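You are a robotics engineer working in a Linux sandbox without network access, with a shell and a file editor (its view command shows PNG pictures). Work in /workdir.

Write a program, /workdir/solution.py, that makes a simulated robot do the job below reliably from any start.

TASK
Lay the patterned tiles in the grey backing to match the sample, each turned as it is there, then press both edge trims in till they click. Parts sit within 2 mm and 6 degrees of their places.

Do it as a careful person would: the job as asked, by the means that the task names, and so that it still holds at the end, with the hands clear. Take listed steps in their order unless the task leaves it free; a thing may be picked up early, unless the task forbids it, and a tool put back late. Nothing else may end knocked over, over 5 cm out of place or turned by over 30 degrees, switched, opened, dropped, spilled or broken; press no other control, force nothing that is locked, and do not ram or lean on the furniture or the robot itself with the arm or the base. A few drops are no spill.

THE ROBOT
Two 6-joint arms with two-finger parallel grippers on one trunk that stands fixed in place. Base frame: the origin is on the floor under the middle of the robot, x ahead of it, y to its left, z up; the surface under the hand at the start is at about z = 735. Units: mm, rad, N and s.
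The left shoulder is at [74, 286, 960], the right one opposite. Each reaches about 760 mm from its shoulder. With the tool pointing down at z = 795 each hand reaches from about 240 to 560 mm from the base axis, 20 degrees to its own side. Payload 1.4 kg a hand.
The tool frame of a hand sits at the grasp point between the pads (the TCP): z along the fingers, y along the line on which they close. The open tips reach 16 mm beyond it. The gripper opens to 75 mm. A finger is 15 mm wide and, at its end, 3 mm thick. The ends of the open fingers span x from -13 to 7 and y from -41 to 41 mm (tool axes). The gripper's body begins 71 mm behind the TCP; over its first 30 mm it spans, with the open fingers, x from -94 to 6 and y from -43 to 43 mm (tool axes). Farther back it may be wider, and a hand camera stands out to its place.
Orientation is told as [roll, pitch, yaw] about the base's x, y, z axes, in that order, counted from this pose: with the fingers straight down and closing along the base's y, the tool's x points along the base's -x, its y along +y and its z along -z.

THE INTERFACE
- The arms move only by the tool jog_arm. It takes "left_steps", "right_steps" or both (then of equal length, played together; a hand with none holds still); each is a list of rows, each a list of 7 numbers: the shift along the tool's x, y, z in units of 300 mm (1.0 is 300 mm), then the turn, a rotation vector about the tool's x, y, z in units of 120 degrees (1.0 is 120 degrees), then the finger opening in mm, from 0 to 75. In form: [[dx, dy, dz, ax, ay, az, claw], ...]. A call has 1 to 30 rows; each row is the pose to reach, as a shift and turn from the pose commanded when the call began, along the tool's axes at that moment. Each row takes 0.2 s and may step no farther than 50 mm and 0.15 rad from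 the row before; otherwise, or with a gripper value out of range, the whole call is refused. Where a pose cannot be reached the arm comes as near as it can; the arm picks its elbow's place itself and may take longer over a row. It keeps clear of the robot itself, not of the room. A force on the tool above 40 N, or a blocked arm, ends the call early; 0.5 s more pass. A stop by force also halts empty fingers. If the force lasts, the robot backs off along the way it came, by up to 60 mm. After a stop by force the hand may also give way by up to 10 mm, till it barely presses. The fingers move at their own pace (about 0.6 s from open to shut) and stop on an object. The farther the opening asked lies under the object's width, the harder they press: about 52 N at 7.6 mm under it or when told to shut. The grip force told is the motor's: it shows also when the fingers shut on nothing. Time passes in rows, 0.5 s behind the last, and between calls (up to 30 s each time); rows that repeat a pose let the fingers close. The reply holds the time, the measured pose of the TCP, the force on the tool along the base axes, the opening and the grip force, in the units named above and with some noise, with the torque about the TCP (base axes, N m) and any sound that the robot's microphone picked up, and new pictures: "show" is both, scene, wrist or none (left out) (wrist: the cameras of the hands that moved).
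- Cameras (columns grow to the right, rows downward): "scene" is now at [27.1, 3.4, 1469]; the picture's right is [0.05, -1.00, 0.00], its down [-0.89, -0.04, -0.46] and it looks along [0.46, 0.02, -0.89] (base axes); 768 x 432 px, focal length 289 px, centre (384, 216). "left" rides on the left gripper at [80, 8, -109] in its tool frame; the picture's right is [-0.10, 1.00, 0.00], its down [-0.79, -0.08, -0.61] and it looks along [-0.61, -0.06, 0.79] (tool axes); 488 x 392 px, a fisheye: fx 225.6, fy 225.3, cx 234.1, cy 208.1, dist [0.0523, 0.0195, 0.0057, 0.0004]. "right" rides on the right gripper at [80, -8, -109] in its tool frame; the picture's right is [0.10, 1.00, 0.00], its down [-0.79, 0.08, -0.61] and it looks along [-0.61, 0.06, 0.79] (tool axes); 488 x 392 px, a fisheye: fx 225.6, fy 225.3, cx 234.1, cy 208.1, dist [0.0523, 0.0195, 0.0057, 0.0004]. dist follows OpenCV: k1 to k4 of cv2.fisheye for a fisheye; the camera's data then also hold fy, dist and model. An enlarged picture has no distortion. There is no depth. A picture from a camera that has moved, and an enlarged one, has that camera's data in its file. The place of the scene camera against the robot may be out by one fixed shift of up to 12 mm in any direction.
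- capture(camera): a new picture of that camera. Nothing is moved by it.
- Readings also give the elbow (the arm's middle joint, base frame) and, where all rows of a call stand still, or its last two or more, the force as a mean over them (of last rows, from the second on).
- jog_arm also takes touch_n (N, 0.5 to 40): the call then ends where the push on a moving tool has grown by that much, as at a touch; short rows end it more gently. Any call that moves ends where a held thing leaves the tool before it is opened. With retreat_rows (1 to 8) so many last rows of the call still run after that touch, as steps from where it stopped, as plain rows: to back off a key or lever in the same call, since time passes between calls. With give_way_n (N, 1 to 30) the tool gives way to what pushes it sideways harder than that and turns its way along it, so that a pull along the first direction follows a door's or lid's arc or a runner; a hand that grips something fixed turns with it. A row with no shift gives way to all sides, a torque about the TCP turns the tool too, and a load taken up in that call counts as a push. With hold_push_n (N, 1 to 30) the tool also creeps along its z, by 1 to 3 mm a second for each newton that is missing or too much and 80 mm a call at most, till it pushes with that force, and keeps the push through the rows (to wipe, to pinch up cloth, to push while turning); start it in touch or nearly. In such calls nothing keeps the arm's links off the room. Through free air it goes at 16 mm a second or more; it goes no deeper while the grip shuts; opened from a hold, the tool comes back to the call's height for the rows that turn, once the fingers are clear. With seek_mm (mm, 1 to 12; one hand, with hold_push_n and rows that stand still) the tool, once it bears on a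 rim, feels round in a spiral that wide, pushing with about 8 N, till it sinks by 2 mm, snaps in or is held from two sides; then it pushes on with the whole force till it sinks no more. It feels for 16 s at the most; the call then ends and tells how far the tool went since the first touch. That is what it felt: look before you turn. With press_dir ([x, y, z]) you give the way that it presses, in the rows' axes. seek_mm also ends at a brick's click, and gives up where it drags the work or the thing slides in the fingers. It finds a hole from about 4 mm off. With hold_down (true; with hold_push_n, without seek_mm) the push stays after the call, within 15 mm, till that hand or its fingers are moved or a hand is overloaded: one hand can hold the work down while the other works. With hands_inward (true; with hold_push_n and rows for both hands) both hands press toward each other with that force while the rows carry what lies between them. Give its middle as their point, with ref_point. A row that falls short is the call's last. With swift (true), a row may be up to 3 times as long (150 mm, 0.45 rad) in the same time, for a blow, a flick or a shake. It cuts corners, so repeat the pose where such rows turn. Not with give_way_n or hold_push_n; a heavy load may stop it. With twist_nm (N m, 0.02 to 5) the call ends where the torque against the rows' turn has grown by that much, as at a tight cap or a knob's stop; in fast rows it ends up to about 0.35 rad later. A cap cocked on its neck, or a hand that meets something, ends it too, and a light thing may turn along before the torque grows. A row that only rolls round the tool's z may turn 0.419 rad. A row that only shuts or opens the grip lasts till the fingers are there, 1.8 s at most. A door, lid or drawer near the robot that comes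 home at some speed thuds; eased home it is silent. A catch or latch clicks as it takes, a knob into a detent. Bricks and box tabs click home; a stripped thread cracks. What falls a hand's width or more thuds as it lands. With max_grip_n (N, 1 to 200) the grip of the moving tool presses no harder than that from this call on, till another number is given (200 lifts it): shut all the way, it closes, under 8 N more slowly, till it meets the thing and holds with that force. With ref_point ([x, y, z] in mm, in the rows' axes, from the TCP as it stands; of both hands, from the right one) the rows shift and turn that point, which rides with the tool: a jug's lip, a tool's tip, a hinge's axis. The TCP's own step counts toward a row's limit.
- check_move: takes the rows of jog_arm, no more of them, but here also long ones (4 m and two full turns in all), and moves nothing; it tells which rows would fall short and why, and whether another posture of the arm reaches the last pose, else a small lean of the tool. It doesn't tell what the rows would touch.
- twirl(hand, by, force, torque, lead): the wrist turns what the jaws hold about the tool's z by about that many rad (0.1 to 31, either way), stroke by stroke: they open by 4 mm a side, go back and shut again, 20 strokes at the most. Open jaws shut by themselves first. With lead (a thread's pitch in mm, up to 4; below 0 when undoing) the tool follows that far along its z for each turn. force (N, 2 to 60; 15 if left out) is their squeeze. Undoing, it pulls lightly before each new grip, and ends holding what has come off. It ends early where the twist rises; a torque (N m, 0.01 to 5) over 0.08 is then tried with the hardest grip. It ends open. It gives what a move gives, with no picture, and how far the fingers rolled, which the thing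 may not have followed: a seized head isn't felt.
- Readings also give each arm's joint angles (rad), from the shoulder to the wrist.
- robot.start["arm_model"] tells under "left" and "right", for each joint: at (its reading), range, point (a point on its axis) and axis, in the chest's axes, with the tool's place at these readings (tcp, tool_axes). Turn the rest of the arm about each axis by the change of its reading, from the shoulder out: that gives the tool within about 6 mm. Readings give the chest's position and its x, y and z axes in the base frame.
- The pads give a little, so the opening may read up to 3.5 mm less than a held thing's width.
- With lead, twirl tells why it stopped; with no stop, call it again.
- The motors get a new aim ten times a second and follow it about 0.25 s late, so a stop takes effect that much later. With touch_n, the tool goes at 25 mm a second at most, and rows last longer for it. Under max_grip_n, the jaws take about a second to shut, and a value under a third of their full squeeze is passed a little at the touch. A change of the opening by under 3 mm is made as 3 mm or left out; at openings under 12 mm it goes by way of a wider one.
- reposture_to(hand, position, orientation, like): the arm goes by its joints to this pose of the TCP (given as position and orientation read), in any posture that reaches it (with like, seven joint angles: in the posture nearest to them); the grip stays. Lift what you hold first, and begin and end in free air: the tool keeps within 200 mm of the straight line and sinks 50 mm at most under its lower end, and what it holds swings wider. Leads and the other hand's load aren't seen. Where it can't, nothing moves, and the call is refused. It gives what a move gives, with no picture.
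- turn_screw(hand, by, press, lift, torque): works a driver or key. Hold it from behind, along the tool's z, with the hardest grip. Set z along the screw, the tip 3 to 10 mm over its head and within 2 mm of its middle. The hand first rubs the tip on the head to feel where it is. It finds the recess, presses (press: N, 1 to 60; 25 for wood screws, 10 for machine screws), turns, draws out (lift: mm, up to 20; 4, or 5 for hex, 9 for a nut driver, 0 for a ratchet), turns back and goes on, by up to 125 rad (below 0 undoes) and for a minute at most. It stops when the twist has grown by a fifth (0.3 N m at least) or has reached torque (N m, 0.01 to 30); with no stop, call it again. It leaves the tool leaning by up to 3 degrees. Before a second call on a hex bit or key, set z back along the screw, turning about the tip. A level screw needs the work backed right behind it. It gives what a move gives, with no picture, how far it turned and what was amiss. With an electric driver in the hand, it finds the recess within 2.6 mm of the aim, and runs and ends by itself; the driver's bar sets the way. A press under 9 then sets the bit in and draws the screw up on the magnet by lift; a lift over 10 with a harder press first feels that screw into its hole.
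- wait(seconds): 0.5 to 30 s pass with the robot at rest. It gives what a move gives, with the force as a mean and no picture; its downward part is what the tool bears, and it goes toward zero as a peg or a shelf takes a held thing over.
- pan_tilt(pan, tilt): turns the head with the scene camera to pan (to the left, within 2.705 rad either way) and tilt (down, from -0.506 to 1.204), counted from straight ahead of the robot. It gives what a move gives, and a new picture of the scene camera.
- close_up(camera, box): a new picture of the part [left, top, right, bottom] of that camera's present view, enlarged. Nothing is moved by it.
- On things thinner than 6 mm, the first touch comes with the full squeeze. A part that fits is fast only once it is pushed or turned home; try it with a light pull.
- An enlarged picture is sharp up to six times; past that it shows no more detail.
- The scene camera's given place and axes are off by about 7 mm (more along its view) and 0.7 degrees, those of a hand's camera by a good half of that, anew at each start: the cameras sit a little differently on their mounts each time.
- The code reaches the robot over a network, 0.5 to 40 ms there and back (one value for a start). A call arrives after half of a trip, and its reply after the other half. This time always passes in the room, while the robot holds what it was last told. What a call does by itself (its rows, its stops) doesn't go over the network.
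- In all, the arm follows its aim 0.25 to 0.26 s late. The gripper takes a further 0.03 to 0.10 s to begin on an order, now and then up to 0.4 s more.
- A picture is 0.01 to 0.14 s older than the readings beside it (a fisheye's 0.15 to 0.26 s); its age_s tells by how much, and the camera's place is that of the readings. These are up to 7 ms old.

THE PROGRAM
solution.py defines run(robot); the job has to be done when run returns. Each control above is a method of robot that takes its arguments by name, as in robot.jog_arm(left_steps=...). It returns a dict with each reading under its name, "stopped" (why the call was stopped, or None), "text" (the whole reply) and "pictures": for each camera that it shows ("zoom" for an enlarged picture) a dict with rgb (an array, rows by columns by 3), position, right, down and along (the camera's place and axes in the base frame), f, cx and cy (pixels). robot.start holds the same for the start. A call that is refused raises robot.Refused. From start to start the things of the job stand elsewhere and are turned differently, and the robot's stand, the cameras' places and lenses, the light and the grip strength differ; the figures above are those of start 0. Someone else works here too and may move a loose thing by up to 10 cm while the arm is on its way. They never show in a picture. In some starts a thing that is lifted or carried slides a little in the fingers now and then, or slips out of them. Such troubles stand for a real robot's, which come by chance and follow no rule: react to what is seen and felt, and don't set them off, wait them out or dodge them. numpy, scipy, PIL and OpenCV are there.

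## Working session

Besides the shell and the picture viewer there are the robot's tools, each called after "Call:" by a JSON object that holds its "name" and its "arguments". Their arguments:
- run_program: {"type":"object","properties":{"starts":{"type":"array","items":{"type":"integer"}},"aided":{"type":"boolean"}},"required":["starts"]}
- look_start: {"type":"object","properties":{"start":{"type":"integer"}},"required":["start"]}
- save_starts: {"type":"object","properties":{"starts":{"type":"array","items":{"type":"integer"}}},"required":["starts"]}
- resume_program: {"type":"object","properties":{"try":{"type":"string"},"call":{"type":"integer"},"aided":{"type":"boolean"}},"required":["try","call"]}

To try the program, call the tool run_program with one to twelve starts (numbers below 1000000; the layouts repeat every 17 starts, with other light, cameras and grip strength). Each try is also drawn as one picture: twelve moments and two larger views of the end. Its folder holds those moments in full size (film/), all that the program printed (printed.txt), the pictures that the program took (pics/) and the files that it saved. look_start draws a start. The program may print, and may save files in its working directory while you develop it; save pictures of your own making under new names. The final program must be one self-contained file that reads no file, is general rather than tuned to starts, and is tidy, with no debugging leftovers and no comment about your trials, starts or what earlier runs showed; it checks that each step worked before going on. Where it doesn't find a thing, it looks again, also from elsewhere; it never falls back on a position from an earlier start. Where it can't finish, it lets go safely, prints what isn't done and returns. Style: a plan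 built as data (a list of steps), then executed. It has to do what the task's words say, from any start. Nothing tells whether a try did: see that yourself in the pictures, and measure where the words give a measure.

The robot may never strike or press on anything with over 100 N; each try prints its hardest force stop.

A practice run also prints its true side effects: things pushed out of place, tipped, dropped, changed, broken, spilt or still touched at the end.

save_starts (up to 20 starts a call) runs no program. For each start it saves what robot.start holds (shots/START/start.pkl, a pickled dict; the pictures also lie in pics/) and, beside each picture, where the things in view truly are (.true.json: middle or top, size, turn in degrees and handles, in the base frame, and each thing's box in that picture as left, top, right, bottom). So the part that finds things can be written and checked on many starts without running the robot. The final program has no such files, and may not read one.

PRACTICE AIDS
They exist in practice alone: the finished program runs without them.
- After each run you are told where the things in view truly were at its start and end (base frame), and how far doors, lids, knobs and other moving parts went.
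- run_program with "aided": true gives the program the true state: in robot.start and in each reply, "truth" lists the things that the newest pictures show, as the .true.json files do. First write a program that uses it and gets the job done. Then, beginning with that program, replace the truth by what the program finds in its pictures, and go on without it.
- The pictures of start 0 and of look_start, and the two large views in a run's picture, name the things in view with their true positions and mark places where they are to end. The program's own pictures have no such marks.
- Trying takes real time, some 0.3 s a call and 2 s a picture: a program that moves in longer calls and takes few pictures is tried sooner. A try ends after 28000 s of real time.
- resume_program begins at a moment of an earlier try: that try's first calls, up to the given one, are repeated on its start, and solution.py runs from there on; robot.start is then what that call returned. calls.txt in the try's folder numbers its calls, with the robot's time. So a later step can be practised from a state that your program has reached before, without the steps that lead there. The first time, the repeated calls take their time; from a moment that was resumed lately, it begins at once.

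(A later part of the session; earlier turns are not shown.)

```bash
cd /workdir; wc -l src/*; cat dev/build.sh; cat src/a_geometry.py src/b_shapes.py
```

```text
  105 src/a_geometry.py
  170 src/b_shapes.py
  170 src/c_vision.py
   67 src/d_chain.py
  215 src/e_arm.py
  220 src/f_find.py
  302 src/g_scene.py
  601 src/h_job.py
   49 src/i_plan.py
 1899 total
#!/bin/bash
cd /workdir; cat src/*.py "$@" > solution.py; python3 -m py_compile solution.py && wc -l solution.py
"""Lay patterned tiles in a backing as the sample shows, then press in two edge trims.

Every position that matters is measured with the hand cameras, by fitting the
edges of known shapes.  The kit frame sits in the middle of the backing's floor:
x points at the sample, y runs along the rows and z is up.  Units: mm, rad, N.
"""
import itertools
from collections import Counter, namedtuple
from dataclasses import dataclass
from functools import cached_property

import cv2
import numpy as np
from scipy.optimize import linear_sum_assignment
from scipy.sparse.csgraph import dijkstra
from scipy.spatial.transform import Rotation

# ---------------------------------------------------------------- geometry

X, Y, Z = np.eye(3)
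DOWN = np.diag([-1.0, 1.0, -1.0])
DEG = np.pi / 180
QUARTER = np.pi / 2


def turn(vector):
    return cv2.Rodrigues(np.array(vector, float))[0]


def rotvec(rotation):
    return Rotation.from_matrix(rotation).as_rotvec()


def pose(position=(0, 0, 0), rotation=None):
    result = np.eye(4)
    result[:3, 3] = position
    if rotation is not None:
        result[:3, :3] = rotation
    return result


def flat(x, y, z, yaw=0.0):
    return pose((x, y, z), turn(Z * yaw))


def twist(step):
    """The pose of a 6-vector: shift first, rotation vector second."""
    return pose(step[:3], turn(step[3:]))


def untwist(frame):
    return np.r_[frame[:3, 3], rotvec(frame[:3, :3])]


def inv(frame):
    return pose(-frame[:3, :3].T @ frame[:3, 3], frame[:3, :3].T)


def carry(frame, points):
    return np.asarray(points, float) @ frame[:3, :3].T + frame[:3, 3]


def raised(frame, height):
    return pose(Z * height) @ frame


def spun(frame, quarters):
    return frame @ flat(0, 0, 0, quarters * QUARTER)


def heading(frame):
    return np.arctan2(frame[1, 0], frame[0, 0])


def tilt(frame):
    return np.arccos(np.clip(frame[2, 2], -1, 1))


def levelled(frame):
    return flat(*frame[:3, 3], heading(frame))


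def wrap(angle, period=2 * np.pi):
    return (angle + period / 2) % period - period / 2


def between(a, b, share):
    """The pose part way along the straight, evenly turning path from a to b."""
    spin = rotvec(a[:3, :3].T @ b[:3, :3])
    return pose(a[:3, 3] + share * (b[:3, 3] - a[:3, 3]), a[:3, :3] @ turn(share * spin))


def box(x, y, z):
    """Points on the edges of a box that is given by three (low, high) ranges."""
    return np.array(list(itertools.product(np.linspace(*x, 3), np.linspace(*y, 3), z)))


def lattice(*spans):
    """The points of a grid about the origin that is given by (half width, step) for each axis."""
    return np.array(list(itertools.product(*(np.arange(-half, half + 1e-6, step) for half, step in spans))))


def norm(vectors):
    return np.linalg.norm(vectors, axis=-1)


# ---------------------------------------------------------------- shapes

PITCH, RIB_HALF, RIB_WALL, RIB_TOP = 54.0, 1.5, 2.2, 4.2
BACKING_HALF = (81.8, 155.0)
SLOT_X, SLOT_HALF = 64.05, (3.6, 135.6)
BOARD_FRONT, BOARD_Z = -175.0, -18.0
TILE_HALF, TILE_THICK, TILE_BEVEL = 25.0, 8.0, 0.4
TRIM_HALF, TRIM_HEIGHT, TONGUE_HALF = (5.5, 135.0), 21.0, 3.2
CELLS = [((row - 0.5) * PITCH, (column - 2) * PITCH) for row in range(2) for column in range(5)]

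# Colour mixes, each of which is higher inside its thing than around it.
MIXES = {"pale": (0.0, 0.3, 0.7), "blue": (-0.7, 0.0, 0.7),
         "green": (-0.9, 1.0, -0.1), "yellow": (0.45, 0.45, -0.9), "dark": (-0.3, -0.4, -0.3),
         "ochre": (0.3, 0.7, -0.45), "bright": (0.3, 0.4, 0.3), "metal": (-0.5, 0.2, 0.7)}
MIX_NAMES = list(MIXES)
MIX_WEIGHTS = np.array(list(MIXES.values()), np.float32)
ANY_MIX = -1
KINDS = ("blue", "green", "yellow")

# Points on an outline, the way into the thing there, the way along it, and the mix.
Edges = namedtuple("Edges", "points inward along mix")


def joined(parts):
    return Edges(*(np.concatenate(field) for field in zip(*parts)))


def chosen(edges, keep):
    return Edges(*(field[keep] for field in edges))


def placed(frame, edges):
    rotation = frame[:3, :3].T
    return Edges(carry(frame, edges.points), edges.inward @ rotation, edges.along @ rotation, edges.mix)


def stroke(a, b, mix, spacing, z=0.0):
    """The level edge from a to b that has the thing on its left."""
    a, b = np.r_[a, z], np.r_[b, z]
    count = max(1, round(norm(b - a) / spacing))
    along = np.tile((b - a) / norm(b - a), (count, 1))
    points = a + np.outer((np.arange(count) + 0.5) / count, b - a)
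    return Edges(points, np.cross(Z, along), along, np.full(count, MIX_NAMES.index(mix)))


def outline(corners, mix, spacing, z=0.0):
    """The edges of a polygon: anticlockwise for a thing, clockwise for a hole."""
    ends = zip(corners, np.roll(corners, -1, axis=0))
    return joined([stroke(a, b, mix, spacing, z) for a, b in ends])


def rectangle(half_x, half_y, x=0.0):
    return np.array([(x - half_x, -half_y), (x + half_x, -half_y), (x + half_x, half_y), (x - half_x, half_y)])


def pattern(kind):
    """The coloured polygon on a tile's top."""
    h = TILE_HALF
    if kind == "yellow":
        return np.array([(-h, -h), (h, -h), (-h, h)])
    if kind == "green":
        return np.array([(-h, -h), (h, -h), (0, 20.0)])
    angles = np.linspace(0, QUARTER, 25)
    ring = np.c_[np.cos(angles), np.sin(angles)]
    return np.r_[44.0 * ring, 19.0 * ring[::-2]] - h


def tile_edges(kind, spacing):
    """A tile's top, whose middle is the origin of the tile's frame."""
    patch = pattern(kind)
    rim = outline(rectangle(TILE_HALF, TILE_HALF), "pale", spacing)
    inside = (rim.points + 0.3 * rim.inward)[:, :2]
    depth = np.array([cv2.pointPolygonTest(patch.astype(np.float32), tuple(p), True) for p in inside])
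    colour = outline(patch, kind, spacing)
    thinning = max(1, round(spacing / 2.9)) if kind == "blue" else 1
    on_rim = np.abs(colour.points).max(axis=1) > TILE_HALF - 0.01
    if kind == "yellow":
        colour.mix[on_rim] = MIX_NAMES.index("ochre")
    colour = chosen(colour, on_rim | (np.arange(len(on_rim)) % thinning == 0))
    edges = joined([chosen(rim, depth < -1.5), colour])
    edges.points[np.abs(edges.points).max(axis=1) > TILE_HALF - 0.01, 2] = -TILE_BEVEL
    return edges


def upright_edges(across, eye):
    """The two upright edges of that side of a tile which faces the point `eye` and runs along `across`."""
    facing = np.cross(across, Z)
    middle = facing * np.sign(facing @ eye) * (TILE_HALF - TILE_BEVEL)
    sides, heights = np.repeat([-1, 1], 6), np.tile(np.linspace(-6.5, -1.5, 6), 2)
    points = middle + np.outer(sides * TILE_HALF, across) + np.outer(heights, Z)
    return Edges(points, np.outer(-sides, across), np.tile(Z, (len(sides), 1)), np.full(len(sides), ANY_MIX))


def trim_edges(spacing):
    """A trim's top, whose middle is the origin of the trim's frame; y runs along it."""
    half_x, half_y = TRIM_HALF[0] - 0.5, TRIM_HALF[1] - 0.5
    side = stroke((half_x, -half_y), (half_x, half_y), "metal", spacing, -0.5)
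    end = stroke((3.5, half_y), (-3.5, half_y), "metal", spacing / 5, -0.5)
    half = joined([side, end])
    return joined([half, placed(flat(0, 0, 0, np.pi), half)])


def sample_edges(spacing):
    """The tops of the sample's ten tiles, set off by the dark joints."""
    rim = outline(rectangle(TILE_HALF, TILE_HALF), "bright", spacing)
    return joined([placed(flat(x, y, 0), rim) for x, y in CELLS])


def backing_edges(eye, spacing):
    """The backing's rim, slots and ribs, as they are outlined from the point `eye`."""
    parts = [outline(rectangle(*BACKING_HALF), "pale", spacing)]
    parts += [outline(rectangle(*SLOT_HALF, x)[::-1], "pale", spacing) for x in (-SLOT_X, SLOT_X)]
    section = np.array([(-RIB_HALF, 0), (-RIB_HALF, RIB_WALL), (0, RIB_TOP), (RIB_HALF, RIB_WALL), (RIB_HALF, 0)])
    for axis, across, lengthwise in ((0, 2, 5), (1, 5, 2)):
        normal, along = np.eye(3)[axis], np.eye(3)[1 - axis]
        offsets = np.linspace(-21, 21, round(42 / spacing) + 1)
        stations = np.add.outer((np.arange(lengthwise) - (lengthwise - 1) / 2) * PITCH, offsets).ravel()
        ones = np.ones((len(stations), 1))
        for place in (np.arange(across + 1) - across / 2) * PITCH:
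            slope = (place + section[:, 0] - eye[axis]) / (eye[2] - section[:, 1])
            for (offset, z), side in ((section[slope.argmin()], -1), (section[slope.argmax()], 1)):
                points = np.outer(stations, along) + normal * (place + offset) + Z * z
                parts.append(Edges(points, ones * normal * side, ones * along, np.zeros(len(stations), int)))
    return joined(parts)


def rough_backing_edges():
    """A few edges of the backing that are enough to search for it."""
    spans = [((x + 2.5, 135), (x + 2.5, -135)) for x in (-PITCH, 0, PITCH)]
    spans += [((-PITCH, y + 2.5), (PITCH, y + 2.5)) for y in (np.arange(6) - 2.5) * PITCH]
    half = joined([stroke(a, b, "pale", 18) for a, b in spans])
    return joined([half, placed(flat(0, 0, 0, np.pi), half), outline(rectangle(*BACKING_HALF), "pale", 12)])


# Straight pieces of one finger's outline, from its pad's plane: ends, the way in, and points on it.
FINGER_OUTLINE = [((7.1, 3.08, 14), (7.05, 6.76, -6), -Y, 10), ((7.4, 8.45, -14), (7.4, 12.7, -24), -Y, 5),
                  ((5, 0.05, 15.77), (-1.5, 0.05, 15.71), Y, 6), ((-5, 0.04, 14.48), (-15, 0.04, 3.27), Y, 6),
                  ((7, 1.7, 16), (7, 2.1, 16), -Z, 3)]
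FINGER_HULLS = [[(7, 0, 16), (7, 2.7, 16), (-4, 0, 16), (-4, 2.7, 16), (7, 0, -11), (7, 7.7, -11), (-28, 0, -11)],
                [(7, 0, -11), (7, 7.7, -11), (-28, 0, -11), (7, 0, -66), (7, 30, -52), (7, 30, -66), (-76, 0, -66)]]
PALM = box((-94, 10), (-50, 50), (-170, -64))
TIP = 16.0


def finger_edges(gap):
    """The outline of both fingers in the tool's frame, as the hand's camera sees it."""
    parts = []
    for (a, b, inward, count), side in itertools.product(FINGER_OUTLINE, ((1, 1, 1), (1, -1, 1))):
        points = (np.linspace(a, b, count) + Y * gap / 2) * side
        along = (points[-1] - points[0]) / norm(points[-1] - points[0])
        parts.append(Edges(points, np.tile(inward * side, (count, 1)), np.tile(along, (count, 1)),
                           np.full(count, MIX_NAMES.index("dark"))))
    return joined(parts)


def hand_bodies(gap):
    return [PALM] + [(np.array(hull) + Y * gap / 2) * (1, side, 1) for hull in FINGER_HULLS for side in (1, -1)]


TILE_BODY = box((-TILE_HALF, TILE_HALF), (-TILE_HALF, TILE_HALF), (-TILE_THICK, 0))


def trim_section(lying):
    """A trim's half width and its height."""
    return (TRIM_HEIGHT / 2, 2 * TRIM_HALF[0]) if lying else (TRIM_HALF[0], TRIM_HEIGHT)


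def trim_pieces(half_width, height):
    return [box((-half_width, half_width), (y, y + 45), (-height, 0)) for y in range(-135, 135, 45)]
```

```bash
cd /workdir; cat src/g_scene.py
```

```text
# ---------------------------------------------------------------- what is known of the scene

SLOTS = (-SLOT_X, SLOT_X)
TRIM_RESTING = 15.5
BACKING_BODY = box((-BACKING_HALF[0], BACKING_HALF[0]), (-BACKING_HALF[1], BACKING_HALF[1]), (BOARD_Z, RIB_TOP))
SAMPLE_PIECES = [box((-95, 125), (y, y + 80), (-30, 8)) for y in range(-160, 160, 80)]


@dataclass(eq=False)
class Part:
    """A tile of some colour or a trim, with the pose of its upper face.

    A trim that has fallen is taken to be lying on its side, till the fingers tell otherwise.
    """
    kind: str
    frame: np.ndarray
    lying: bool = False

    @property
    def half(self):
        return (trim_section(self.lying)[0], TRIM_HALF[1]) if self.kind == "trim" else (TILE_HALF, TILE_HALF)

    @property
    def bodies(self):
        return trim_pieces(*trim_section(self.lying)) if self.kind == "trim" else [TILE_BODY]

    def overlaps(self, other):
        if "trim" in (self.kind, other.kind):
            return self.kind == other.kind and same_line(other.frame, self.frame)
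        return norm((self.frame - other.frame)[:2, 3]) < 25

    def matches(self, other):
        turned = wrap(heading(self.frame) - heading(other.frame), np.pi if self.kind == "trim" else 2 * np.pi)
        return self.kind == other.kind and self.overlaps(other) and abs(turned) < 12 * DEG


class Scene:
    """The parts and their places.  Poses are in the frame that the backing had when it was first seen."""

    def __init__(self):
        self.kit, self.sample, self.wanted = np.eye(4), None, []
        self.loose, self.laid, self.doubtful, self.slotted = [], set(), set(), set()
        self.spots = [flat(-130, y, BOARD_Z + TILE_THICK) for y in range(-140, 141, 70)]

    def seat(self, cell):
        """Where a cell's tile belongs, in the backing's frame."""
        return spun(flat(*CELLS[cell], TILE_THICK), self.wanted[cell][1])

    def fitted(self):
        """The parts that lie in the backing, in its frame."""
        return ([Part(self.wanted[cell][0], self.seat(cell)) for cell in self.laid]
                + [Part("trim", flat(SLOTS[slot], 0, TRIM_RESTING)) for slot in self.slotted])

    def missing(self):
        """How many parts of each kind are still needed but not found."""
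        needed = [kind for cell, (kind, _) in enumerate(self.wanted) if cell not in self.laid]
        needed += ["trim"] * (len(SLOTS) - len(self.slotted))
        return Counter(needed) - Counter(part.kind for part in self.loose)

    def on_backing(self, frame, margin=0):
        return np.all(np.abs(carry(inv(self.kit), frame[:3, 3])[:2]) < np.add(BACKING_HALF, margin))

    def resting(self, frame, lying=False):
        """A trim's pose if it rests at this place: on or beside the tiles, in a slot, on the rim or on the board."""
        across = abs(carry(inv(self.kit), frame[:3, 3])[0])
        floor = TILE_THICK if across < (75 if lying else 56) else -3.0 if abs(across - SLOT_X) < 3 else 0.0
        return flat(*frame[:2, 3], (floor if self.on_backing(frame) else BOARD_Z) + trim_section(lying)[1], heading(frame))

    def marks(self):
        """Points in the backing's frame that do not look grey: on the patterns and in empty slots."""
        points = [carry(self.seat(cell), FACE[FACES[self.wanted[cell][0], 0] > 0]) for cell in self.laid]
        points += [lattice((1.5, 3), (132, 3), (0, 1)) + X * x for slot, x in enumerate(SLOTS) if slot not in self.slotted]
        return np.concatenate(points)

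    def near_seat(self, cell, frame):
        """Whether a tile at this pose in the backing's frame is within a push of a cell's seat."""
        offset = inv(self.seat(cell)) @ frame
        return norm(offset[:2, 3]) < 12 and abs(heading(offset)) < 15 * DEG

    def known(self, part):
        """Whether a sighted part is one that is known to lie just so."""
        fitted = [Part(other.kind, self.kit @ other.frame) for other in self.fitted()]
        return any(part.matches(other) for other in self.loose + fitted)

    def note(self, part):
        """Take in a sighted part, in place of what was known to be there."""
        self.loose = [other for other in self.loose if not part.overlaps(other)]
        if self.known(part):
            return
        for cell, (kind, _) in enumerate(self.wanted):
            if kind == part.kind and cell not in self.laid and self.near_seat(cell, inv(self.kit) @ part.frame):
                return self.fill(cell)
        self.loose.append(part)

    def fill(self, cell):
        """Count a cell as filled, by a tile that has yet to be looked at closely."""
        self.laid.add(cell)
        self.doubtful.add(cell)

    def sunk(self, points, but=None):
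        """How deep the deepest of the points lies under the top of a known thing."""
        tops = [(part.frame, part.half) for part in self.loose if part is not but]
        tops += [(self.kit @ part.frame, part.half) for part in self.fitted()] + [(self.kit, BACKING_HALF)]
        depth = -np.inf
        for frame, half in tops:
            local = carry(inv(frame), points)
            over = np.all(np.abs(local[:, :2]) < np.add(half, 1), axis=1)
            depth = max(depth, -local[over, 2].min(initial=np.inf))
        return depth

    def free_spots(self):
        """Places on the board where a tile can be set down for a new grip."""
        room = lattice((42, 7), (42, 7), (0, 1)) - Z * TILE_THICK
        return [spot for spot in self.spots if self.sunk(carry(spot, room)) < 0]

    def near_sample(self, points):
        if self.sample is None:
            return False
        local = carry(inv(self.sample), points)
        return np.any((np.abs(local[:, 0] - 15) < 115) & (np.abs(local[:, 1]) < 170) & (local[:, 2] < 14))


# ---------------------------------------------------------------- choosing grips

SIDES = {"left": 1, "right": -1}
LEANS = np.array([0, -10, -20, -30, -40, 10, 20]) * DEG
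ROLLS = np.arange(-24, 31, 2) * DEG
TILE_DEPTH, TRIM_DEPTH = 4.0, 8.5
TILE_OPENING, TRIM_OPENING = 63.0, 25.0
TRIM_TIP, TRIM_ROLL, TRIM_LEANS = 4 * DEG, 12 * DEG, (1, -1)
# How far over and under the place of a touch the aim has to go; the soft joints press only from far under it.
TOUCHING, PRESSING = (20,), (20, -105)
FINGER_ENDS = box((-3.9, 7), (0, 2.7), (TIP,))
SHUT_TIPS = np.concatenate([box((-3.9 - 0.9 * up, 7), (-2.7 - up / 5, 2.7 + up / 5), (TIP - up,)) for up in range(5)])
HAND_POINTS = np.r_[box((-94, 6), (-43, 43), (-71, -130)), box((70, 105), (-25, 25), (-95, -135))]

# The arm that takes a part, and the tool's pose in the part's frame.
Grip = namedtuple("Grip", "side frame")
# A tile goes to its cell, or to a spot on the board where no one grip serves for the whole way.
TileMove = namedtuple("TileMove", "tile grip cell spot")
# The grip on a trim counts from `place`: its pose with y running toward the camera.
TrimMove = namedtuple("TrimMove", "trim place grip")
NO_WAY = -9999


def hand(x, y, z, yaw=0.0, pitch=0.0):
    """The tool's pose with the fingers' lowest point at this place; a pitch below 0 lowers the camera."""
    lowest = pose((5.4 * np.sign(pitch) - 1.5, 0, -TIP))
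    return pose((x, y, z), turn(Z * yaw) @ DOWN @ turn(Y * pitch)) @ lowest


def finger_ends(tool, opening):
    return carry(tool, np.concatenate([(FINGER_ENDS + Y * opening / 2) * (1, side, 1) for side in (1, -1)]))


def square_grips(depth):
    return [Grip(side, hand(0, 0, -depth, quarter * QUARTER, pitch))
            for side in SIDES for quarter in range(4) for pitch in LEANS]


def pusher(yaw, lean):
    """The tool's pose for a push along x with the shut fingertips, which then reach to x = 0 and down to z = 0."""
    rotation = turn(Z * yaw) @ DOWN @ turn(lean)
    tips = SHUT_TIPS @ rotation.T
    tips = tips[tips[:, 2] < tips[:, 2].min() + 3]
    return pose(-np.array([tips[:, 0].max(), tips[:, 1].mean(), tips[:, 2].min()]), rotation)


TILE_GRIPS, TOUCH_GRIPS = square_grips(TILE_DEPTH), square_grips(0)
PUSH_GRIPS = [Grip(side, pusher(yaw, lean)) for side in SIDES for yaw in (-QUARTER, QUARTER)
              for lean in np.r_[np.outer(LEANS, Y), np.outer(LEANS[1:5], X), np.outer(LEANS[1:5], -X)]]


def squared(in_hand):
    """A part's pose in the tool's frame once the pads have centred it and turned it square to them."""
    axis = in_hand[:3, np.argmax(np.abs(in_hand[1, :3]))]
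    sine = np.cross(axis * np.sign(axis[1]), Y)
    return pose(in_hand[:3, 3] * (1, 0, 1), turn(sine / np.sinc(np.arcsin(norm(sine)) / np.pi)) @ in_hand[:3, :3])


def away(frame):
    """1 if the frame's x points away from the robot, else -1."""
    return 1 if frame[0, 0] > 0 else -1


def mouth(slot, trim):
    """The middle of a slot's mouth in the backing's frame, facing the same way as a trim at this pose."""
    return spun(flat(SLOTS[slot], 0, 0), 1 - away(trim))


def beside(slot, trim):
    """A trim's pose in the backing's frame when it stands on the tiles next to a slot, facing as it does at `trim`."""
    return pose((-np.sign(SLOTS[slot]) * 19, 0, TILE_THICK + TRIM_HEIGHT)) @ mouth(slot, trim)


def entering(groove, lean, x, y, z, share=1.0):
    """A trim's pose with one lower corner of its tongue at this place in the slot, tipped toward that corner.

    `lean` is 1 or -1 and picks the corner.  x counts from the middle of the slot, away from the corner's side;
    y runs toward the end that the camera sees.
    """
    tipped = turn(-X * TRIM_TIP * share) @ turn(-Y * TRIM_ROLL * share * lean)
    return groove @ pose((x * lean, y, z), tipped) @ pose((TONGUE_HALF * lean, -TRIM_HALF[1], TRIM_HEIGHT))


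class Planner:
    """Chooses the arm and the grip for each move, by what the arms reach with the least lean."""

    def __init__(self, arms, scene):
        self.arms, self.scene, self.tried = arms, scene, Counter()

    def effort(self, side, tool, lifts=(30,)):
        """What it costs an arm to get to this pose, and to the same one raised by each of the lifts."""
        arm, room = self.arms[side], np.inf
        for lift in (0, *lifts):
            room = min(room, arm.room(raised(tool, lift)))
            if room < 0.05:
                return np.inf
        intrusion = arm.intrusion(raised(tool, min(0, *lifts)))
        if intrusion > 12 or self.scene.near_sample(carry(tool, HAND_POINTS)):
            return np.inf
        return 1.3 * (np.pi - tilt(tool)) ** 2 + 2 * max(0.0, 0.15 - room) + intrusion / 4

    def crowding(self, part, tool, opening):
        depth = self.scene.sunk(finger_ends(tool, opening), but=part)
        return max(0.0, depth + 1) / 2

    def cheapest(self, topic, costs):
        """The index of the least cost; what was tried before in this step costs more."""
        costs = [cost + 0.5 * self.tried[topic, index] for index, cost in enumerate(costs)]
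        if not np.isfinite(min(costs, default=np.inf)):
            raise Trouble(f"no arm can reach to {topic}")
        index = int(np.argmin(costs))
        self.tried[topic, index] += 1
        return index

    def touch(self, topic, frame, grips, lifts, prefer):
        """The best of these grips for getting the fingertips to a frame."""
        costs = [self.effort(side, frame @ grip, lifts) + 0.1 * (side != prefer) for side, grip in grips]
        return grips[self.cheapest(topic, costs)]

    def tile_move(self, cell):
        """The next move toward filling this cell; a tile that has strayed onto the backing is cleared first."""
        scene, grips = self.scene, TILE_GRIPS
        tiles = [part for part in scene.loose if part.kind != "trim"]
        cells = [other for other in range(len(CELLS)) if other not in scene.laid]
        if scene.wanted[cell][0] not in [tile.kind for tile in tiles]:
            raise Trouble(f"no {scene.wanted[cell][0]} tile is to be found")
        places = [tile.frame for tile in tiles] + [scene.kit @ scene.seat(other) for other in cells]
        first_cell, first_spot = len(tiles), len(places)
        places += [spun(spot, quarter) for spot in scene.free_spots() for quarter in range(4)]
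        efforts = np.array([[self.effort(side, place @ grip) for side, grip in grips] for place in places])
        for row, tile in zip(efforts, tiles):
            row += [self.crowding(tile, tile.frame @ grip, TILE_OPENING) for _, grip in grips]
        moves = (efforts[:, None] + efforts).min(axis=2) + 1
        moves[:, :first_cell] = moves[first_cell:first_spot] = np.inf
        ways, before = dijkstra(moves, indices=range(first_cell), return_predecessors=True)
        unlike = np.array([[tile.kind != scene.wanted[other][0] for other in cells] for tile in tiles])
        costs = np.minimum(ways[:, first_cell:first_spot], 50) + 200 * unlike - 100 * np.equal(cells, cell)
        pairs = [pair for pair in zip(*linear_sum_assignment(costs)) if not unlike[pair]]
        source, column = max(pairs, key=lambda pair: (scene.on_backing(places[pair[0]]), cells[pair[1]] == cell))
        stop = first_cell + column
        while before[source, stop] not in (source, NO_WAY):
            stop = before[source, stop]
        grip = grips[self.cheapest("carry a tile", efforts[source] + efforts[stop])]
        return TileMove(tiles[source], grip, cells[column], places[stop] if stop >= first_spot else None)

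    def entry_costs(self, side, groove, grip):
        """The cost of tipping a held trim into its slot, for each way that it can lean."""
        return [self.effort(side, entering(groove, lean, 0, TRIM_HALF[1], 0) @ grip) for lean in TRIM_LEANS]

    def trim_lean(self, side, groove, grip):
        return TRIM_LEANS[self.cheapest("tip the trim into its slot", self.entry_costs(side, groove, grip))]

    def rolled(self, side, place, square):
        """The cost of a grip on a trim, and that grip, rolled about the trim as far as the arm's reach asks for."""
        tips = pose(Z * carry(square, Z * TIP)[2])
        grips = [pose(-Z * 5 * abs(roll)) @ tips @ pose(rotation=turn(-Y * roll * away(place))) @ inv(tips) @ square
                 for roll in ROLLS]
        costs = [self.effort(side, place @ grip, (12,)) + 6 * abs(roll) for roll, grip in zip(ROLLS, grips)]
        return min(costs), grips[np.argmin(costs)]

    def trim_move(self, slot):
        """The trim for a slot and the grip on it: off its middle, so that the camera sees its near end."""
        scene, moves, costs = self.scene, [], []
        trims = sorted((part for part in scene.loose if part.kind == "trim"),
                       key=lambda trim: (not scene.on_backing(trim.frame), trim.frame[0, 3]))
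        if not trims:
            raise Trouble("no trim is to be found")
        for trim, side, flip, offset, pitch in itertools.product(trims, SIDES, (0, 2), (45, 65), LEANS[:4]):
            place, square = spun(trim.frame, flip), hand(0, offset, -TRIM_DEPTH, -QUARTER, pitch)
            groove = scene.kit @ mouth(slot, place)
            cost = self.effort(side, raised(groove, TRIM_RESTING) @ square, PRESSING)
            cost += self.effort(side, scene.kit @ beside(slot, place) @ square, (12,))
            cost += min(self.entry_costs(side, groove, square)) + offset / 100 + 2 * trims.index(trim)
            if np.isfinite(cost):
                effort, grip = self.rolled(side, place, square)
                moves.append(TrimMove(trim, place, Grip(side, grip)))
                costs.append(cost + effort + self.crowding(trim, place @ grip, TRIM_OPENING))
        return moves[self.cheapest("carry a trim", costs)]
```

```bash
cd /workdir; cat src/h_job.py | sed -n 1,420p
```

```text
# ---------------------------------------------------------------- looking about

CLEAR = 32.0
PARKED = (230.0, 420.0, 985.0)
KIT_HEIGHT = 765.0
EASEL = pose((280, 0, 73), turn(-Y * 50 * DEG))

# Where the left hand goes to look: x, y, z of its fingertips, yaw and pitch in degrees.  The right one mirrors it.
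FIRST_VIEWS = [(335, 80, 975), (420, 140, 975, 0, -20), (400, -20, 975, 0, -20), (300, 260, 975, -40)]
SAMPLE_VIEWS = [(10, 20, 190, 0, -50), (70, 20, 170, 0, -60), (40, 80, 170, -15, -50), (-40, 40, 220, 0, -45)]
SURVEY_VIEWS = [(-40, 60, 135), (-60, 50, 115, 40), (-40, 150, 95, -80), (0, 215, 135), (120, 90, 135, -75, -15)]
SEARCH_VIEWS = [(x, y, 135, yaw) for yaw in (-75, 0) for x in (-130, 10, 150) for y in (60, 290)]
CHECK_VIEWS = [(20, 20, 90), (0, 70, 80, -60), (-20, 40, 110, 30)]


def view(side, x, y, z, yaw=0, pitch=0):
    return hand(x, y * SIDES[side], z, yaw * SIDES[side] * DEG, pitch * DEG)


# The arm that missed or lost a part, and the pose that the part last had.
Loss = namedtuple("Loss", "side frame")


@dataclass
class Load:
    """What an arm carries: the part as it lay, its pose in the tool's frame, and the move that it is on."""
    arm: Arm
    part: Part
    in_hand: np.ndarray
    move: tuple

    @property
    def held(self):
        return -3.5 < self.arm.gap - 2 * self.part.half[0] < 3


class Lookout:
    """Takes the arms about, one at a time, and keeps the scene up to date with their cameras."""

    def __init__(self, robot):
        self.arms = {side: Arm(robot, side) for side in SIDES}
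        self.scene = Scene()
        self.planner = Planner(self.arms, self.scene)
        self.out, self.load, self.lost = list(SIDES), None, None

    def travel(self, arm, goal, height=CLEAR, opening=None, pace=24):
        """Rise, cross over all that is on the board, and come down at the goal."""
        rise, over = (raised(frame, max(0.0, height + TIP - frame[2, 3])) for frame in (arm.tool, goal))
        if rise[2, 3] > arm.tool[2, 3] + 3:
            arm.move(arm.within_reach(rise), pace=min(12, pace))
        arm.move(*([arm.within_reach(over)] if over[2, 3] > goal[2, 3] + 3 else []), goal, pace=pace, opening=opening)

    def park(self, side):
        arm = self.arms[side]
        self.travel(arm, arm.base @ view(side, *PARKED), 60, OPEN)
        self.out.remove(side)

    def use(self, side):
        """This arm, with the other one out of its way."""
        for other in set(self.out) - {side}:
            self.park(other)
        self.out = [side]
        return self.arms[side]

    def visit(self, side, frame):
        """Take a hand to a viewpoint, or as near to it as it reaches; None where it cannot go."""
        arm = self.arms[side]
        frame = arm.within_reach(frame)
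        if arm.room(frame) < 0 or self.scene.near_sample(carry(frame, HAND_POINTS)):
            return None
        self.use(side)
        try:
            self.travel(arm, frame, 60, OPEN)
        except OutOfReach:
            return None
        return arm

    def unhidden(self, arm, picture):
        """The picture's mask without the load and the loose parts on the backing."""
        parts = [part for part in self.scene.loose if self.scene.on_backing(part.frame, 30)]
        parts += [Part(self.load.part.kind, arm.tool @ self.load.in_hand)] if self.load else []
        free = picture.free
        for part in parts:
            free = picture.masked(inv(arm.eye) @ part.frame, part.bodies, 3, free)
        return free

    def glimpse_backing(self, arm, picture, guess):
        """The backing's fit, if it is about at the guess."""
        fit = fit_backing(picture, inv(arm.eye) @ guess, self.scene.fitted(), self.unhidden(arm, picture))
        return fit if fit.support > 0.72 and fit.count > 100 else None

    def see_backing(self, arm, guess):
        fit = self.glimpse_backing(arm, arm.look(), guess)
        if fit is None:
            raise Trouble("the backing is not where it was")
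        return arm.eye @ fit.frame

    def track_backing(self, arm, picture):
        """Where this arm finds the backing, wherever it has got to; the sighting also teaches the arm."""
        scene = self.scene
        fit = self.glimpse_backing(arm, picture, scene.kit)
        if fit is None:
            fit = search_backing(picture, inv(scene.kit) @ arm.eye, (-210, 210), (-290, 290),
                                 np.arange(-30, 31, 3) * DEG, scene.fitted(), self.unhidden(arm, picture))
        if fit is None:
            return None
        seen = arm.eye @ fit.frame
        shift = untwist(inv(scene.kit) @ seen)
        if len(arm.sightings) > 3 and (norm(shift[:2]) > 15 or abs(shift[5]) > 3 * DEG):
            scene.kit = flat(*seen[:2, 3], 0, heading(seen))
        else:
            arm.learn(fit, scene.kit)
        return arm.eye @ fit.frame

    def find_backing(self, arm):
        kit = self.track_backing(arm, arm.look())
        if kit is None:
            raise Trouble("the backing is not to be seen from here")
        return kit

    def scan(self, arm):
        """Note the loose parts that this hand's camera shows."""
        scene, picture = self.scene, arm.look()
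        kit = self.track_backing(arm, picture)
        eye = arm.eye if kit is None else scene.kit @ inv(kit) @ arm.eye
        missing, plane = scene.missing(), inv(eye)
        ranges = [np.clip(eye[axis, 3] + np.array([-330, 330]), -half, half) for axis, half in enumerate((290, 490))]
        free = picture.masked(plane @ scene.sample, SAMPLE_PIECES)
        if set(missing) - {"trim"}:
            for kind, frame, sure in search_tiles(picture, plane, *ranges, free):
                if self.lost and kind in missing and not scene.known(Part(kind, eye @ frame)):
                    seen = self.see_tile(arm, kind, arm.eye @ frame, 12)
                    frame, sure = (frame, False) if seen is None else (inv(arm.eye) @ seen, True)
                elif tilt(eye @ frame) > 20 * DEG:
                    continue
                if sure and -32 < (eye @ frame)[2, 3] < 30 and norm(frame[:3, 3]) < 420:
                    scene.note(Part(kind, eye @ frame))
        if "trim" in missing and self.lost:
            if (frame := self.spot_trim(picture, plane, Part("trim", self.lost.frame, True), (60, 100))) is not None:
                scene.note(Part("trim", frame, True))
        if "trim" in scene.missing():
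            free = picture.masked(plane @ scene.kit, [BACKING_BODY], 0, free)
            for frame in search_trims(picture, plane @ pose(Z * (BOARD_Z + TRIM_HEIGHT)), *ranges, free):
                scene.note(Part("trim", eye @ frame))

    def spot_trim(self, picture, plane, trim, spread):
        """Where a trim is that has fallen or is on the backing; `plane` is the scene's pose in the camera's frame."""
        scene, kit = self.scene, plane @ self.scene.kit
        guess = inv(scene.kit) @ scene.resting(trim.frame, trim.lying)
        board = carry(flat(*guess[:2, 3], BOARD_Z, heading(guess)), lattice((spread[0] + 45, 1), (240, 4), (0, 1)))
        free = picture.masked(plane @ scene.sample, SAMPLE_PIECES, 3, picture.masked(kit, [BACKING_BODY], 2))
        for other in set(scene.loose) - {trim}:
            free = picture.masked(plane @ other.frame, other.bodies, 2, free)
        board = board[picture.in_view(kit, board, free) & (board[:, 0] > BOARD_FRONT + 3)]
        frame = fit_fallen_trim(picture, kit, np.r_[scene.marks(), board], guess, spread)
        return None if frame is None else scene.resting(scene.kit @ frame, trim.lying)

    def search(self):
        """Look for the parts that are missing: first where one was lost, then all over the board."""
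        views = [(side, view(side, *place)) for side in SIDES for place in SEARCH_VIEWS]
        if self.lost:
            side, (x, y) = self.lost.side, self.lost.frame[:2, 3]
            views[:0] = [(side, view(side, x, y * SIDES[side], 120, yaw)) for yaw in (-75, 0, 40)]
        for side, frame in views:
            if not self.scene.missing():
                self.lost = None
                break
            if arm := self.visit(side, frame):
                self.scan(arm)

    def miss(self, arm, part, why):
        """Strike a part that is not where it was thought to be."""
        self.scene.loose = [other for other in self.scene.loose if other is not part]
        self.lost = Loss(arm.side, part.frame)
        raise Trouble(why)

    def see_tile(self, arm, kind, guess, spread):
        """A tile's pose from an enlarged picture; None if it is not within `spread` of the guess."""
        picture = arm.look_at(guess[:3, 3], 42 + spread)
        fit = refit_tile(picture, kind, inv(arm.eye) @ guess, inv(arm.eye) @ levelled(guess), spread)
        known = fit.support > 0.9 or fit.support > 0.7 and shows(picture, kind, fit.frame, 0.25)
        return arm.eye @ fit.frame if known else None

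    def see_trim(self, arm, trim, spread):
        """Note where a trim is, and return its pose as this arm finds it; None if it is not within `spread`."""
        scene, picture = self.scene, arm.look()
        kit = self.track_backing(arm, picture)
        board = np.eye(4) if kit is None else kit @ inv(scene.kit)
        plane = inv(arm.eye) @ board
        if trim.lying or scene.on_backing(trim.frame):
            frame = self.spot_trim(picture, plane, trim, spread)
        else:
            fit = fit_trim(picture, plane @ trim.frame, spread, STANDING_TRIM)
            frame = scene.resting(inv(plane) @ fit.frame) if shows_trim(picture, fit) else None
        if frame is None:
            return None
        trim.frame = frame
        return board @ frame

    def locate(self, side):
        """Find the fingers and the backing with one hand's camera."""
        arm = self.arms[side]
        for height, place in itertools.product((0, -40, 40), FIRST_VIEWS):
            if self.visit(side, arm.base @ view(side, *place)) and arm.find_fingers():
                eye = raised(inv(arm.base) @ arm.eye, -KIT_HEIGHT - height)
                if fit := search_backing(arm.look(), eye, (150, 750), (-400, 500), np.arange(-90, 90, 3) * DEG):
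                    return arm.learn(fit, self.scene.kit)
        raise Trouble(f"the {side} camera does not find the backing")

    def read_sample(self, side):
        """Read each tile's colour and turn off the sample."""
        for place in SAMPLE_VIEWS:
            if arm := self.visit(side, self.scene.kit @ view(side, *place)):
                picture = arm.look()
                frame = search_sample(picture, inv(arm.eye) @ self.scene.kit @ EASEL)
                faces = [] if frame is None else [read_face(picture, frame @ flat(x, y, 0)) for x, y in CELLS]
                if faces and min(score for _, _, score in faces) > 0.75:
                    self.scene.sample, self.scene.wanted = arm.eye @ frame, [face[:2] for face in faces]
                    return
        raise Trouble("the sample cannot be read")

    def survey(self, side):
        """Look at the backing and the parts from several sides, which also shows how the arm is out of true."""
        for place in SURVEY_VIEWS:
            if arm := self.visit(side, self.scene.kit @ view(side, *place)):
                self.scan(arm)
        if len(self.arms[side].sightings) < 4:
            raise Trouble(f"the {side} camera has seen too little of the backing")

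    def find_parts(self):
        self.search()
        if missing := self.scene.missing():
            raise Trouble("not found: " + ", ".join(missing.elements()))


# ---------------------------------------------------------------- the work

TILE_CORNERS = lattice((TILE_HALF, 2 * TILE_HALF), (TILE_HALF, 2 * TILE_HALF), (0, 1))
FIRM_PUSH, HARDEST_PUSH = 27.0, 34.0

# A trim's way into its slot.  Given the tongue's near corner, `aim` tells where that corner goes next and how
# much of the lean is left; given that corner, the tongue under the grip and the far corner, `done` tells when to go on.
Stage = namedtuple("Stage", "aim done")
OVER_SLOT = np.array([-1.5, 132.0, 4.0])
ENTRY = [
    Stage(lambda near: (-3.4 if near[2] < 1.5 else -2.0, 132.5, max(near[2] - 3.5, -4.5), 1.0),
          lambda near, held, far: near[2] < -2.8),
    Stage(lambda near: (-3.2, 137.5, -4.5, 0.55), lambda near, held, far: near[1] > 133.8),
    Stage(lambda near: (-3.2, 137.0, -6.0, 0.25), lambda near, held, far: far[2] < 2.5),
    Stage(lambda near: (-3.2, 136.5, -8.5, 0.0), lambda near, held, far: held[2] < -3.5 and far[2] < -2.5),
]


def corner_misses(frame, goal):
    """How far the corners of a tile's top are from where they would be at the goal, along the goal's axes."""
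    return carry(inv(goal) @ frame, TILE_CORNERS) - TILE_CORNERS


def push_line(seat, lying):
    """Where the fingertips start and end their push on the highest side of a tile that rides on a rib."""
    lines = []
    for frame in (spun(seat, quarter) for quarter in range(4)):
        corners = sorted(carry(inv(frame) @ lying, TILE_CORNERS), key=lambda corner: corner[0])[:2]
        (x_a, _, z_a), (x_b, _, z_b) = sorted(corners, key=lambda corner: corner[1])
        y = np.clip(6 * (x_a - x_b), -14, 14)
        lines.append((z_a + z_b - (x_a + x_b) / 2, frame @ pose((min(x_a, x_b) - 4.5, y, 1)), frame @ pose((1.2 - TILE_HALF, y, 1))))
    return max(lines, key=lambda line: line[0])[1:]


class Job(Lookout):
    """The steps that handle the parts."""

    def close_on(self, arm, part, frame, move, opening, squeeze):
        """Shut the fingers on a part that this arm has seen at `frame`, and lift it."""
        arm.grip(opening, squeeze)
        load = Load(arm, part, squared(inv(arm.tool) @ frame), move)
        if not load.held:
            self.miss(arm, part, f"the fingers did not get hold of the {part.kind} part")
        self.scene.loose.remove(part)
        self.load = load
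        arm.move(arm.within_reach(raised(arm.tool, 35)), pace=7)

    def let_go(self, opening):
        arm, self.load = self.load.arm, None
        arm.grip(opening)

    def take_tile(self, move):
        tile, (side, grip) = move.tile, move.grip
        arm, frame = self.use(side), levelled(tile.frame) if tilt(tile.frame) < 6 * DEG else tile.frame
        self.travel(arm, raised(frame @ grip, 28), opening=TILE_OPENING)
        for height, spread in ((28, 16), (10, 6), (0, 4), (0, 3), (0, 3), (0, 3)):
            if height < 28:
                arm.move(raised(frame @ grip, height), pace=7)
                arm.settle(raised(frame @ grip, height), 0.6 + height / 8)
            frame = self.see_tile(arm, tile.kind, frame, spread)
            if frame is None:
                self.miss(arm, tile, f"the {tile.kind} tile is not where it was")
            error = untwist(inv(frame @ grip) @ arm.tool)
            if norm(error[3:]) > 15 * DEG:
                tile.frame = frame
                raise Trouble(f"the {tile.kind} tile does not lie as it seemed to")
            if norm(error[:2]) < 2 and abs(error[2]) < 0.8 and norm(error[3:]) < 1.5 * DEG:
                return self.close_on(arm, tile, frame, move, 40, 25)
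        raise Trouble(f"the fingers do not get round the {tile.kind} tile")

    def see_held_tile(self):
        """Measure how the tile lies between the fingers."""
        load, arm = self.load, self.load.arm
        guess = squared(load.in_hand)
        picture = arm.look_at(carry(arm.tool, guess[:3, 3]), 48)
        fit = fit_held_tile(picture, load.part.kind, inv(arm.mount) @ guess, np.argmax(np.abs(guess[1, :3])))
        if fit.support < 0.6:
            raise Trouble("the tile is not to be seen between the fingers")
        load.in_hand = arm.mount @ fit.frame

    def put_tile(self, cell):
        """Hold the tile just over its cell, with the fingertips above its neighbours, and let it drop in."""
        load, arm, seat = self.load, self.load.arm, self.scene.seat(cell)
        self.travel(arm, raised(self.scene.kit @ seat, 22) @ inv(load.in_hand))
        self.see_held_tile()
        kit = self.find_backing(arm)
        if norm((kit @ seat - arm.tool @ load.in_hand)[:2, 3]) > 12:
            self.travel(arm, raised(kit @ seat, 22) @ inv(load.in_hand))
            kit = self.find_backing(arm)
        for attempt in range(7):
            depth = -finger_ends(inv(load.in_hand), arm.gap)[:, 2].min()
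            goal = raised(seat, max(RIB_TOP + 0.8, depth + 1.5))
            if attempt == 0:
                arm.move(raised(kit @ goal, 1.5) @ inv(load.in_hand), pace=6)
            arm.settle(kit @ goal @ inv(load.in_hand), 0.45)
            self.see_held_tile()
            kit = self.see_backing(arm, kit)
            misses = np.abs(corner_misses(arm.tool @ load.in_hand, kit @ goal))
            if misses[:, :2].max() < 0.75 + 0.08 * attempt and misses[:, 2].max() < 1.5:
                break
        else:
            raise Trouble("the tile does not come to rest over its cell")
        self.let_go(57)
        self.scene.fill(cell)
        arm.move(raised(arm.tool, 18), pace=7)
        arm.grip(OPEN)
        self.inspect(arm, cell)

    def inspect(self, arm, cell):
        """Look closely at a cell's tile: the doubt about it ends if it lies flat there, else it gets a push."""
        scene, seat, kind = self.scene, self.scene.seat(cell), self.scene.wanted[cell][0]
        kit = self.find_backing(arm)
        frame = self.see_tile(arm, kind, kit @ seat, 9)
        if frame is None or not scene.near_seat(cell, inv(kit) @ frame):
            scene.laid.remove(cell)
            scene.doubtful.remove(cell)
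            self.miss(arm, Part(kind, kit @ seat), f"the {kind} tile is not in its cell")
        misses = corner_misses(frame, kit @ seat)
        if np.abs(misses[:, :2]).max() < 1.8 and misses[:, 2].max() < 2.2:
            scene.doubtful.remove(cell)
        else:
            self.nudge(cell, inv(kit) @ frame)

    def reach_for(self, topic, frame, grips, opening, lifts=TOUCHING):
        """Bring the fingertips over a pose in the backing's frame; the arm and the grip that do it."""
        side, grip = self.planner.touch(topic, self.scene.kit @ frame, grips, lifts, self.out[0])
        arm = self.use(side)
        self.travel(arm, raised(self.scene.kit @ frame @ grip, 20), opening=opening)
        return arm, grip

    def nudge(self, cell, lying):
        """Push a tile that rides on a rib into its cell, with the shut fingertips against its high side."""
        start, end = push_line(flat(*CELLS[cell], TILE_THICK), lying)
        arm, grip = self.reach_for(f"push tile {cell + 1}", start, PUSH_GRIPS, 0)
        kit = self.find_backing(arm)
        for height in (6, 0):
            arm.move(raised(kit @ start @ grip, height), pace=5)
            arm.settle(raised(kit @ start @ grip, height), 0.5 + height / 10)
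            kit = self.see_backing(arm, kit)
        arm.settle(kit @ start @ grip, 0.5)
        arm.edge(kit @ end @ grip, pace=1.5)
        arm.settle(kit @ end @ grip, 0.5)
        arm.move(raised(kit @ start @ grip, 8), pace=5)

    def clear_doubts(self):
        """Inspect and push the doubtful tiles till each is seen to lie flat in its cell."""
        for cell in sorted(self.scene.doubtful):
            for _ in range(4):
                if cell in self.scene.doubtful:
                    arm, _ = self.reach_for(f"look at tile {cell + 1}", self.scene.seat(cell), TOUCH_GRIPS, OPEN)
                    self.inspect(arm, cell)
        if self.scene.doubtful:
            raise Trouble("a tile does not go into its cell")

    def set_down(self, frame):
        """Let go of the load just over this pose on the board."""
        load, arm = self.load, self.load.arm
        self.travel(arm, raised(frame, 22) @ inv(load.in_hand))
        kit = self.track_backing(arm, arm.look())
        goal = raised(frame if kit is None else kit @ inv(self.scene.kit) @ frame, 2.5) @ inv(load.in_hand)
        arm.move(raised(goal, 4), pace=6)
        arm.move(goal, pace=4)
        self.let_go(arm.gap + 13)
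        self.scene.loose.append(Part(load.part.kind, frame))

    def lay_tile(self, cell):
        """Fill one cell of the backing as the sample shows it."""
        for _ in range(8):
            if self.load is None:
                self.search()
                self.clear_doubts()
                if cell in self.scene.laid:
                    return
                self.take_tile(self.planner.tile_move(cell))
            move = self.load.move
            if move.spot is None:
                self.put_tile(move.cell)
            else:
                self.set_down(move.spot)
        raise Trouble("no tile gets to the cell")

    def check_tiles(self):
        """See that every cell shows what the sample shows, and lay anew what does not."""
```

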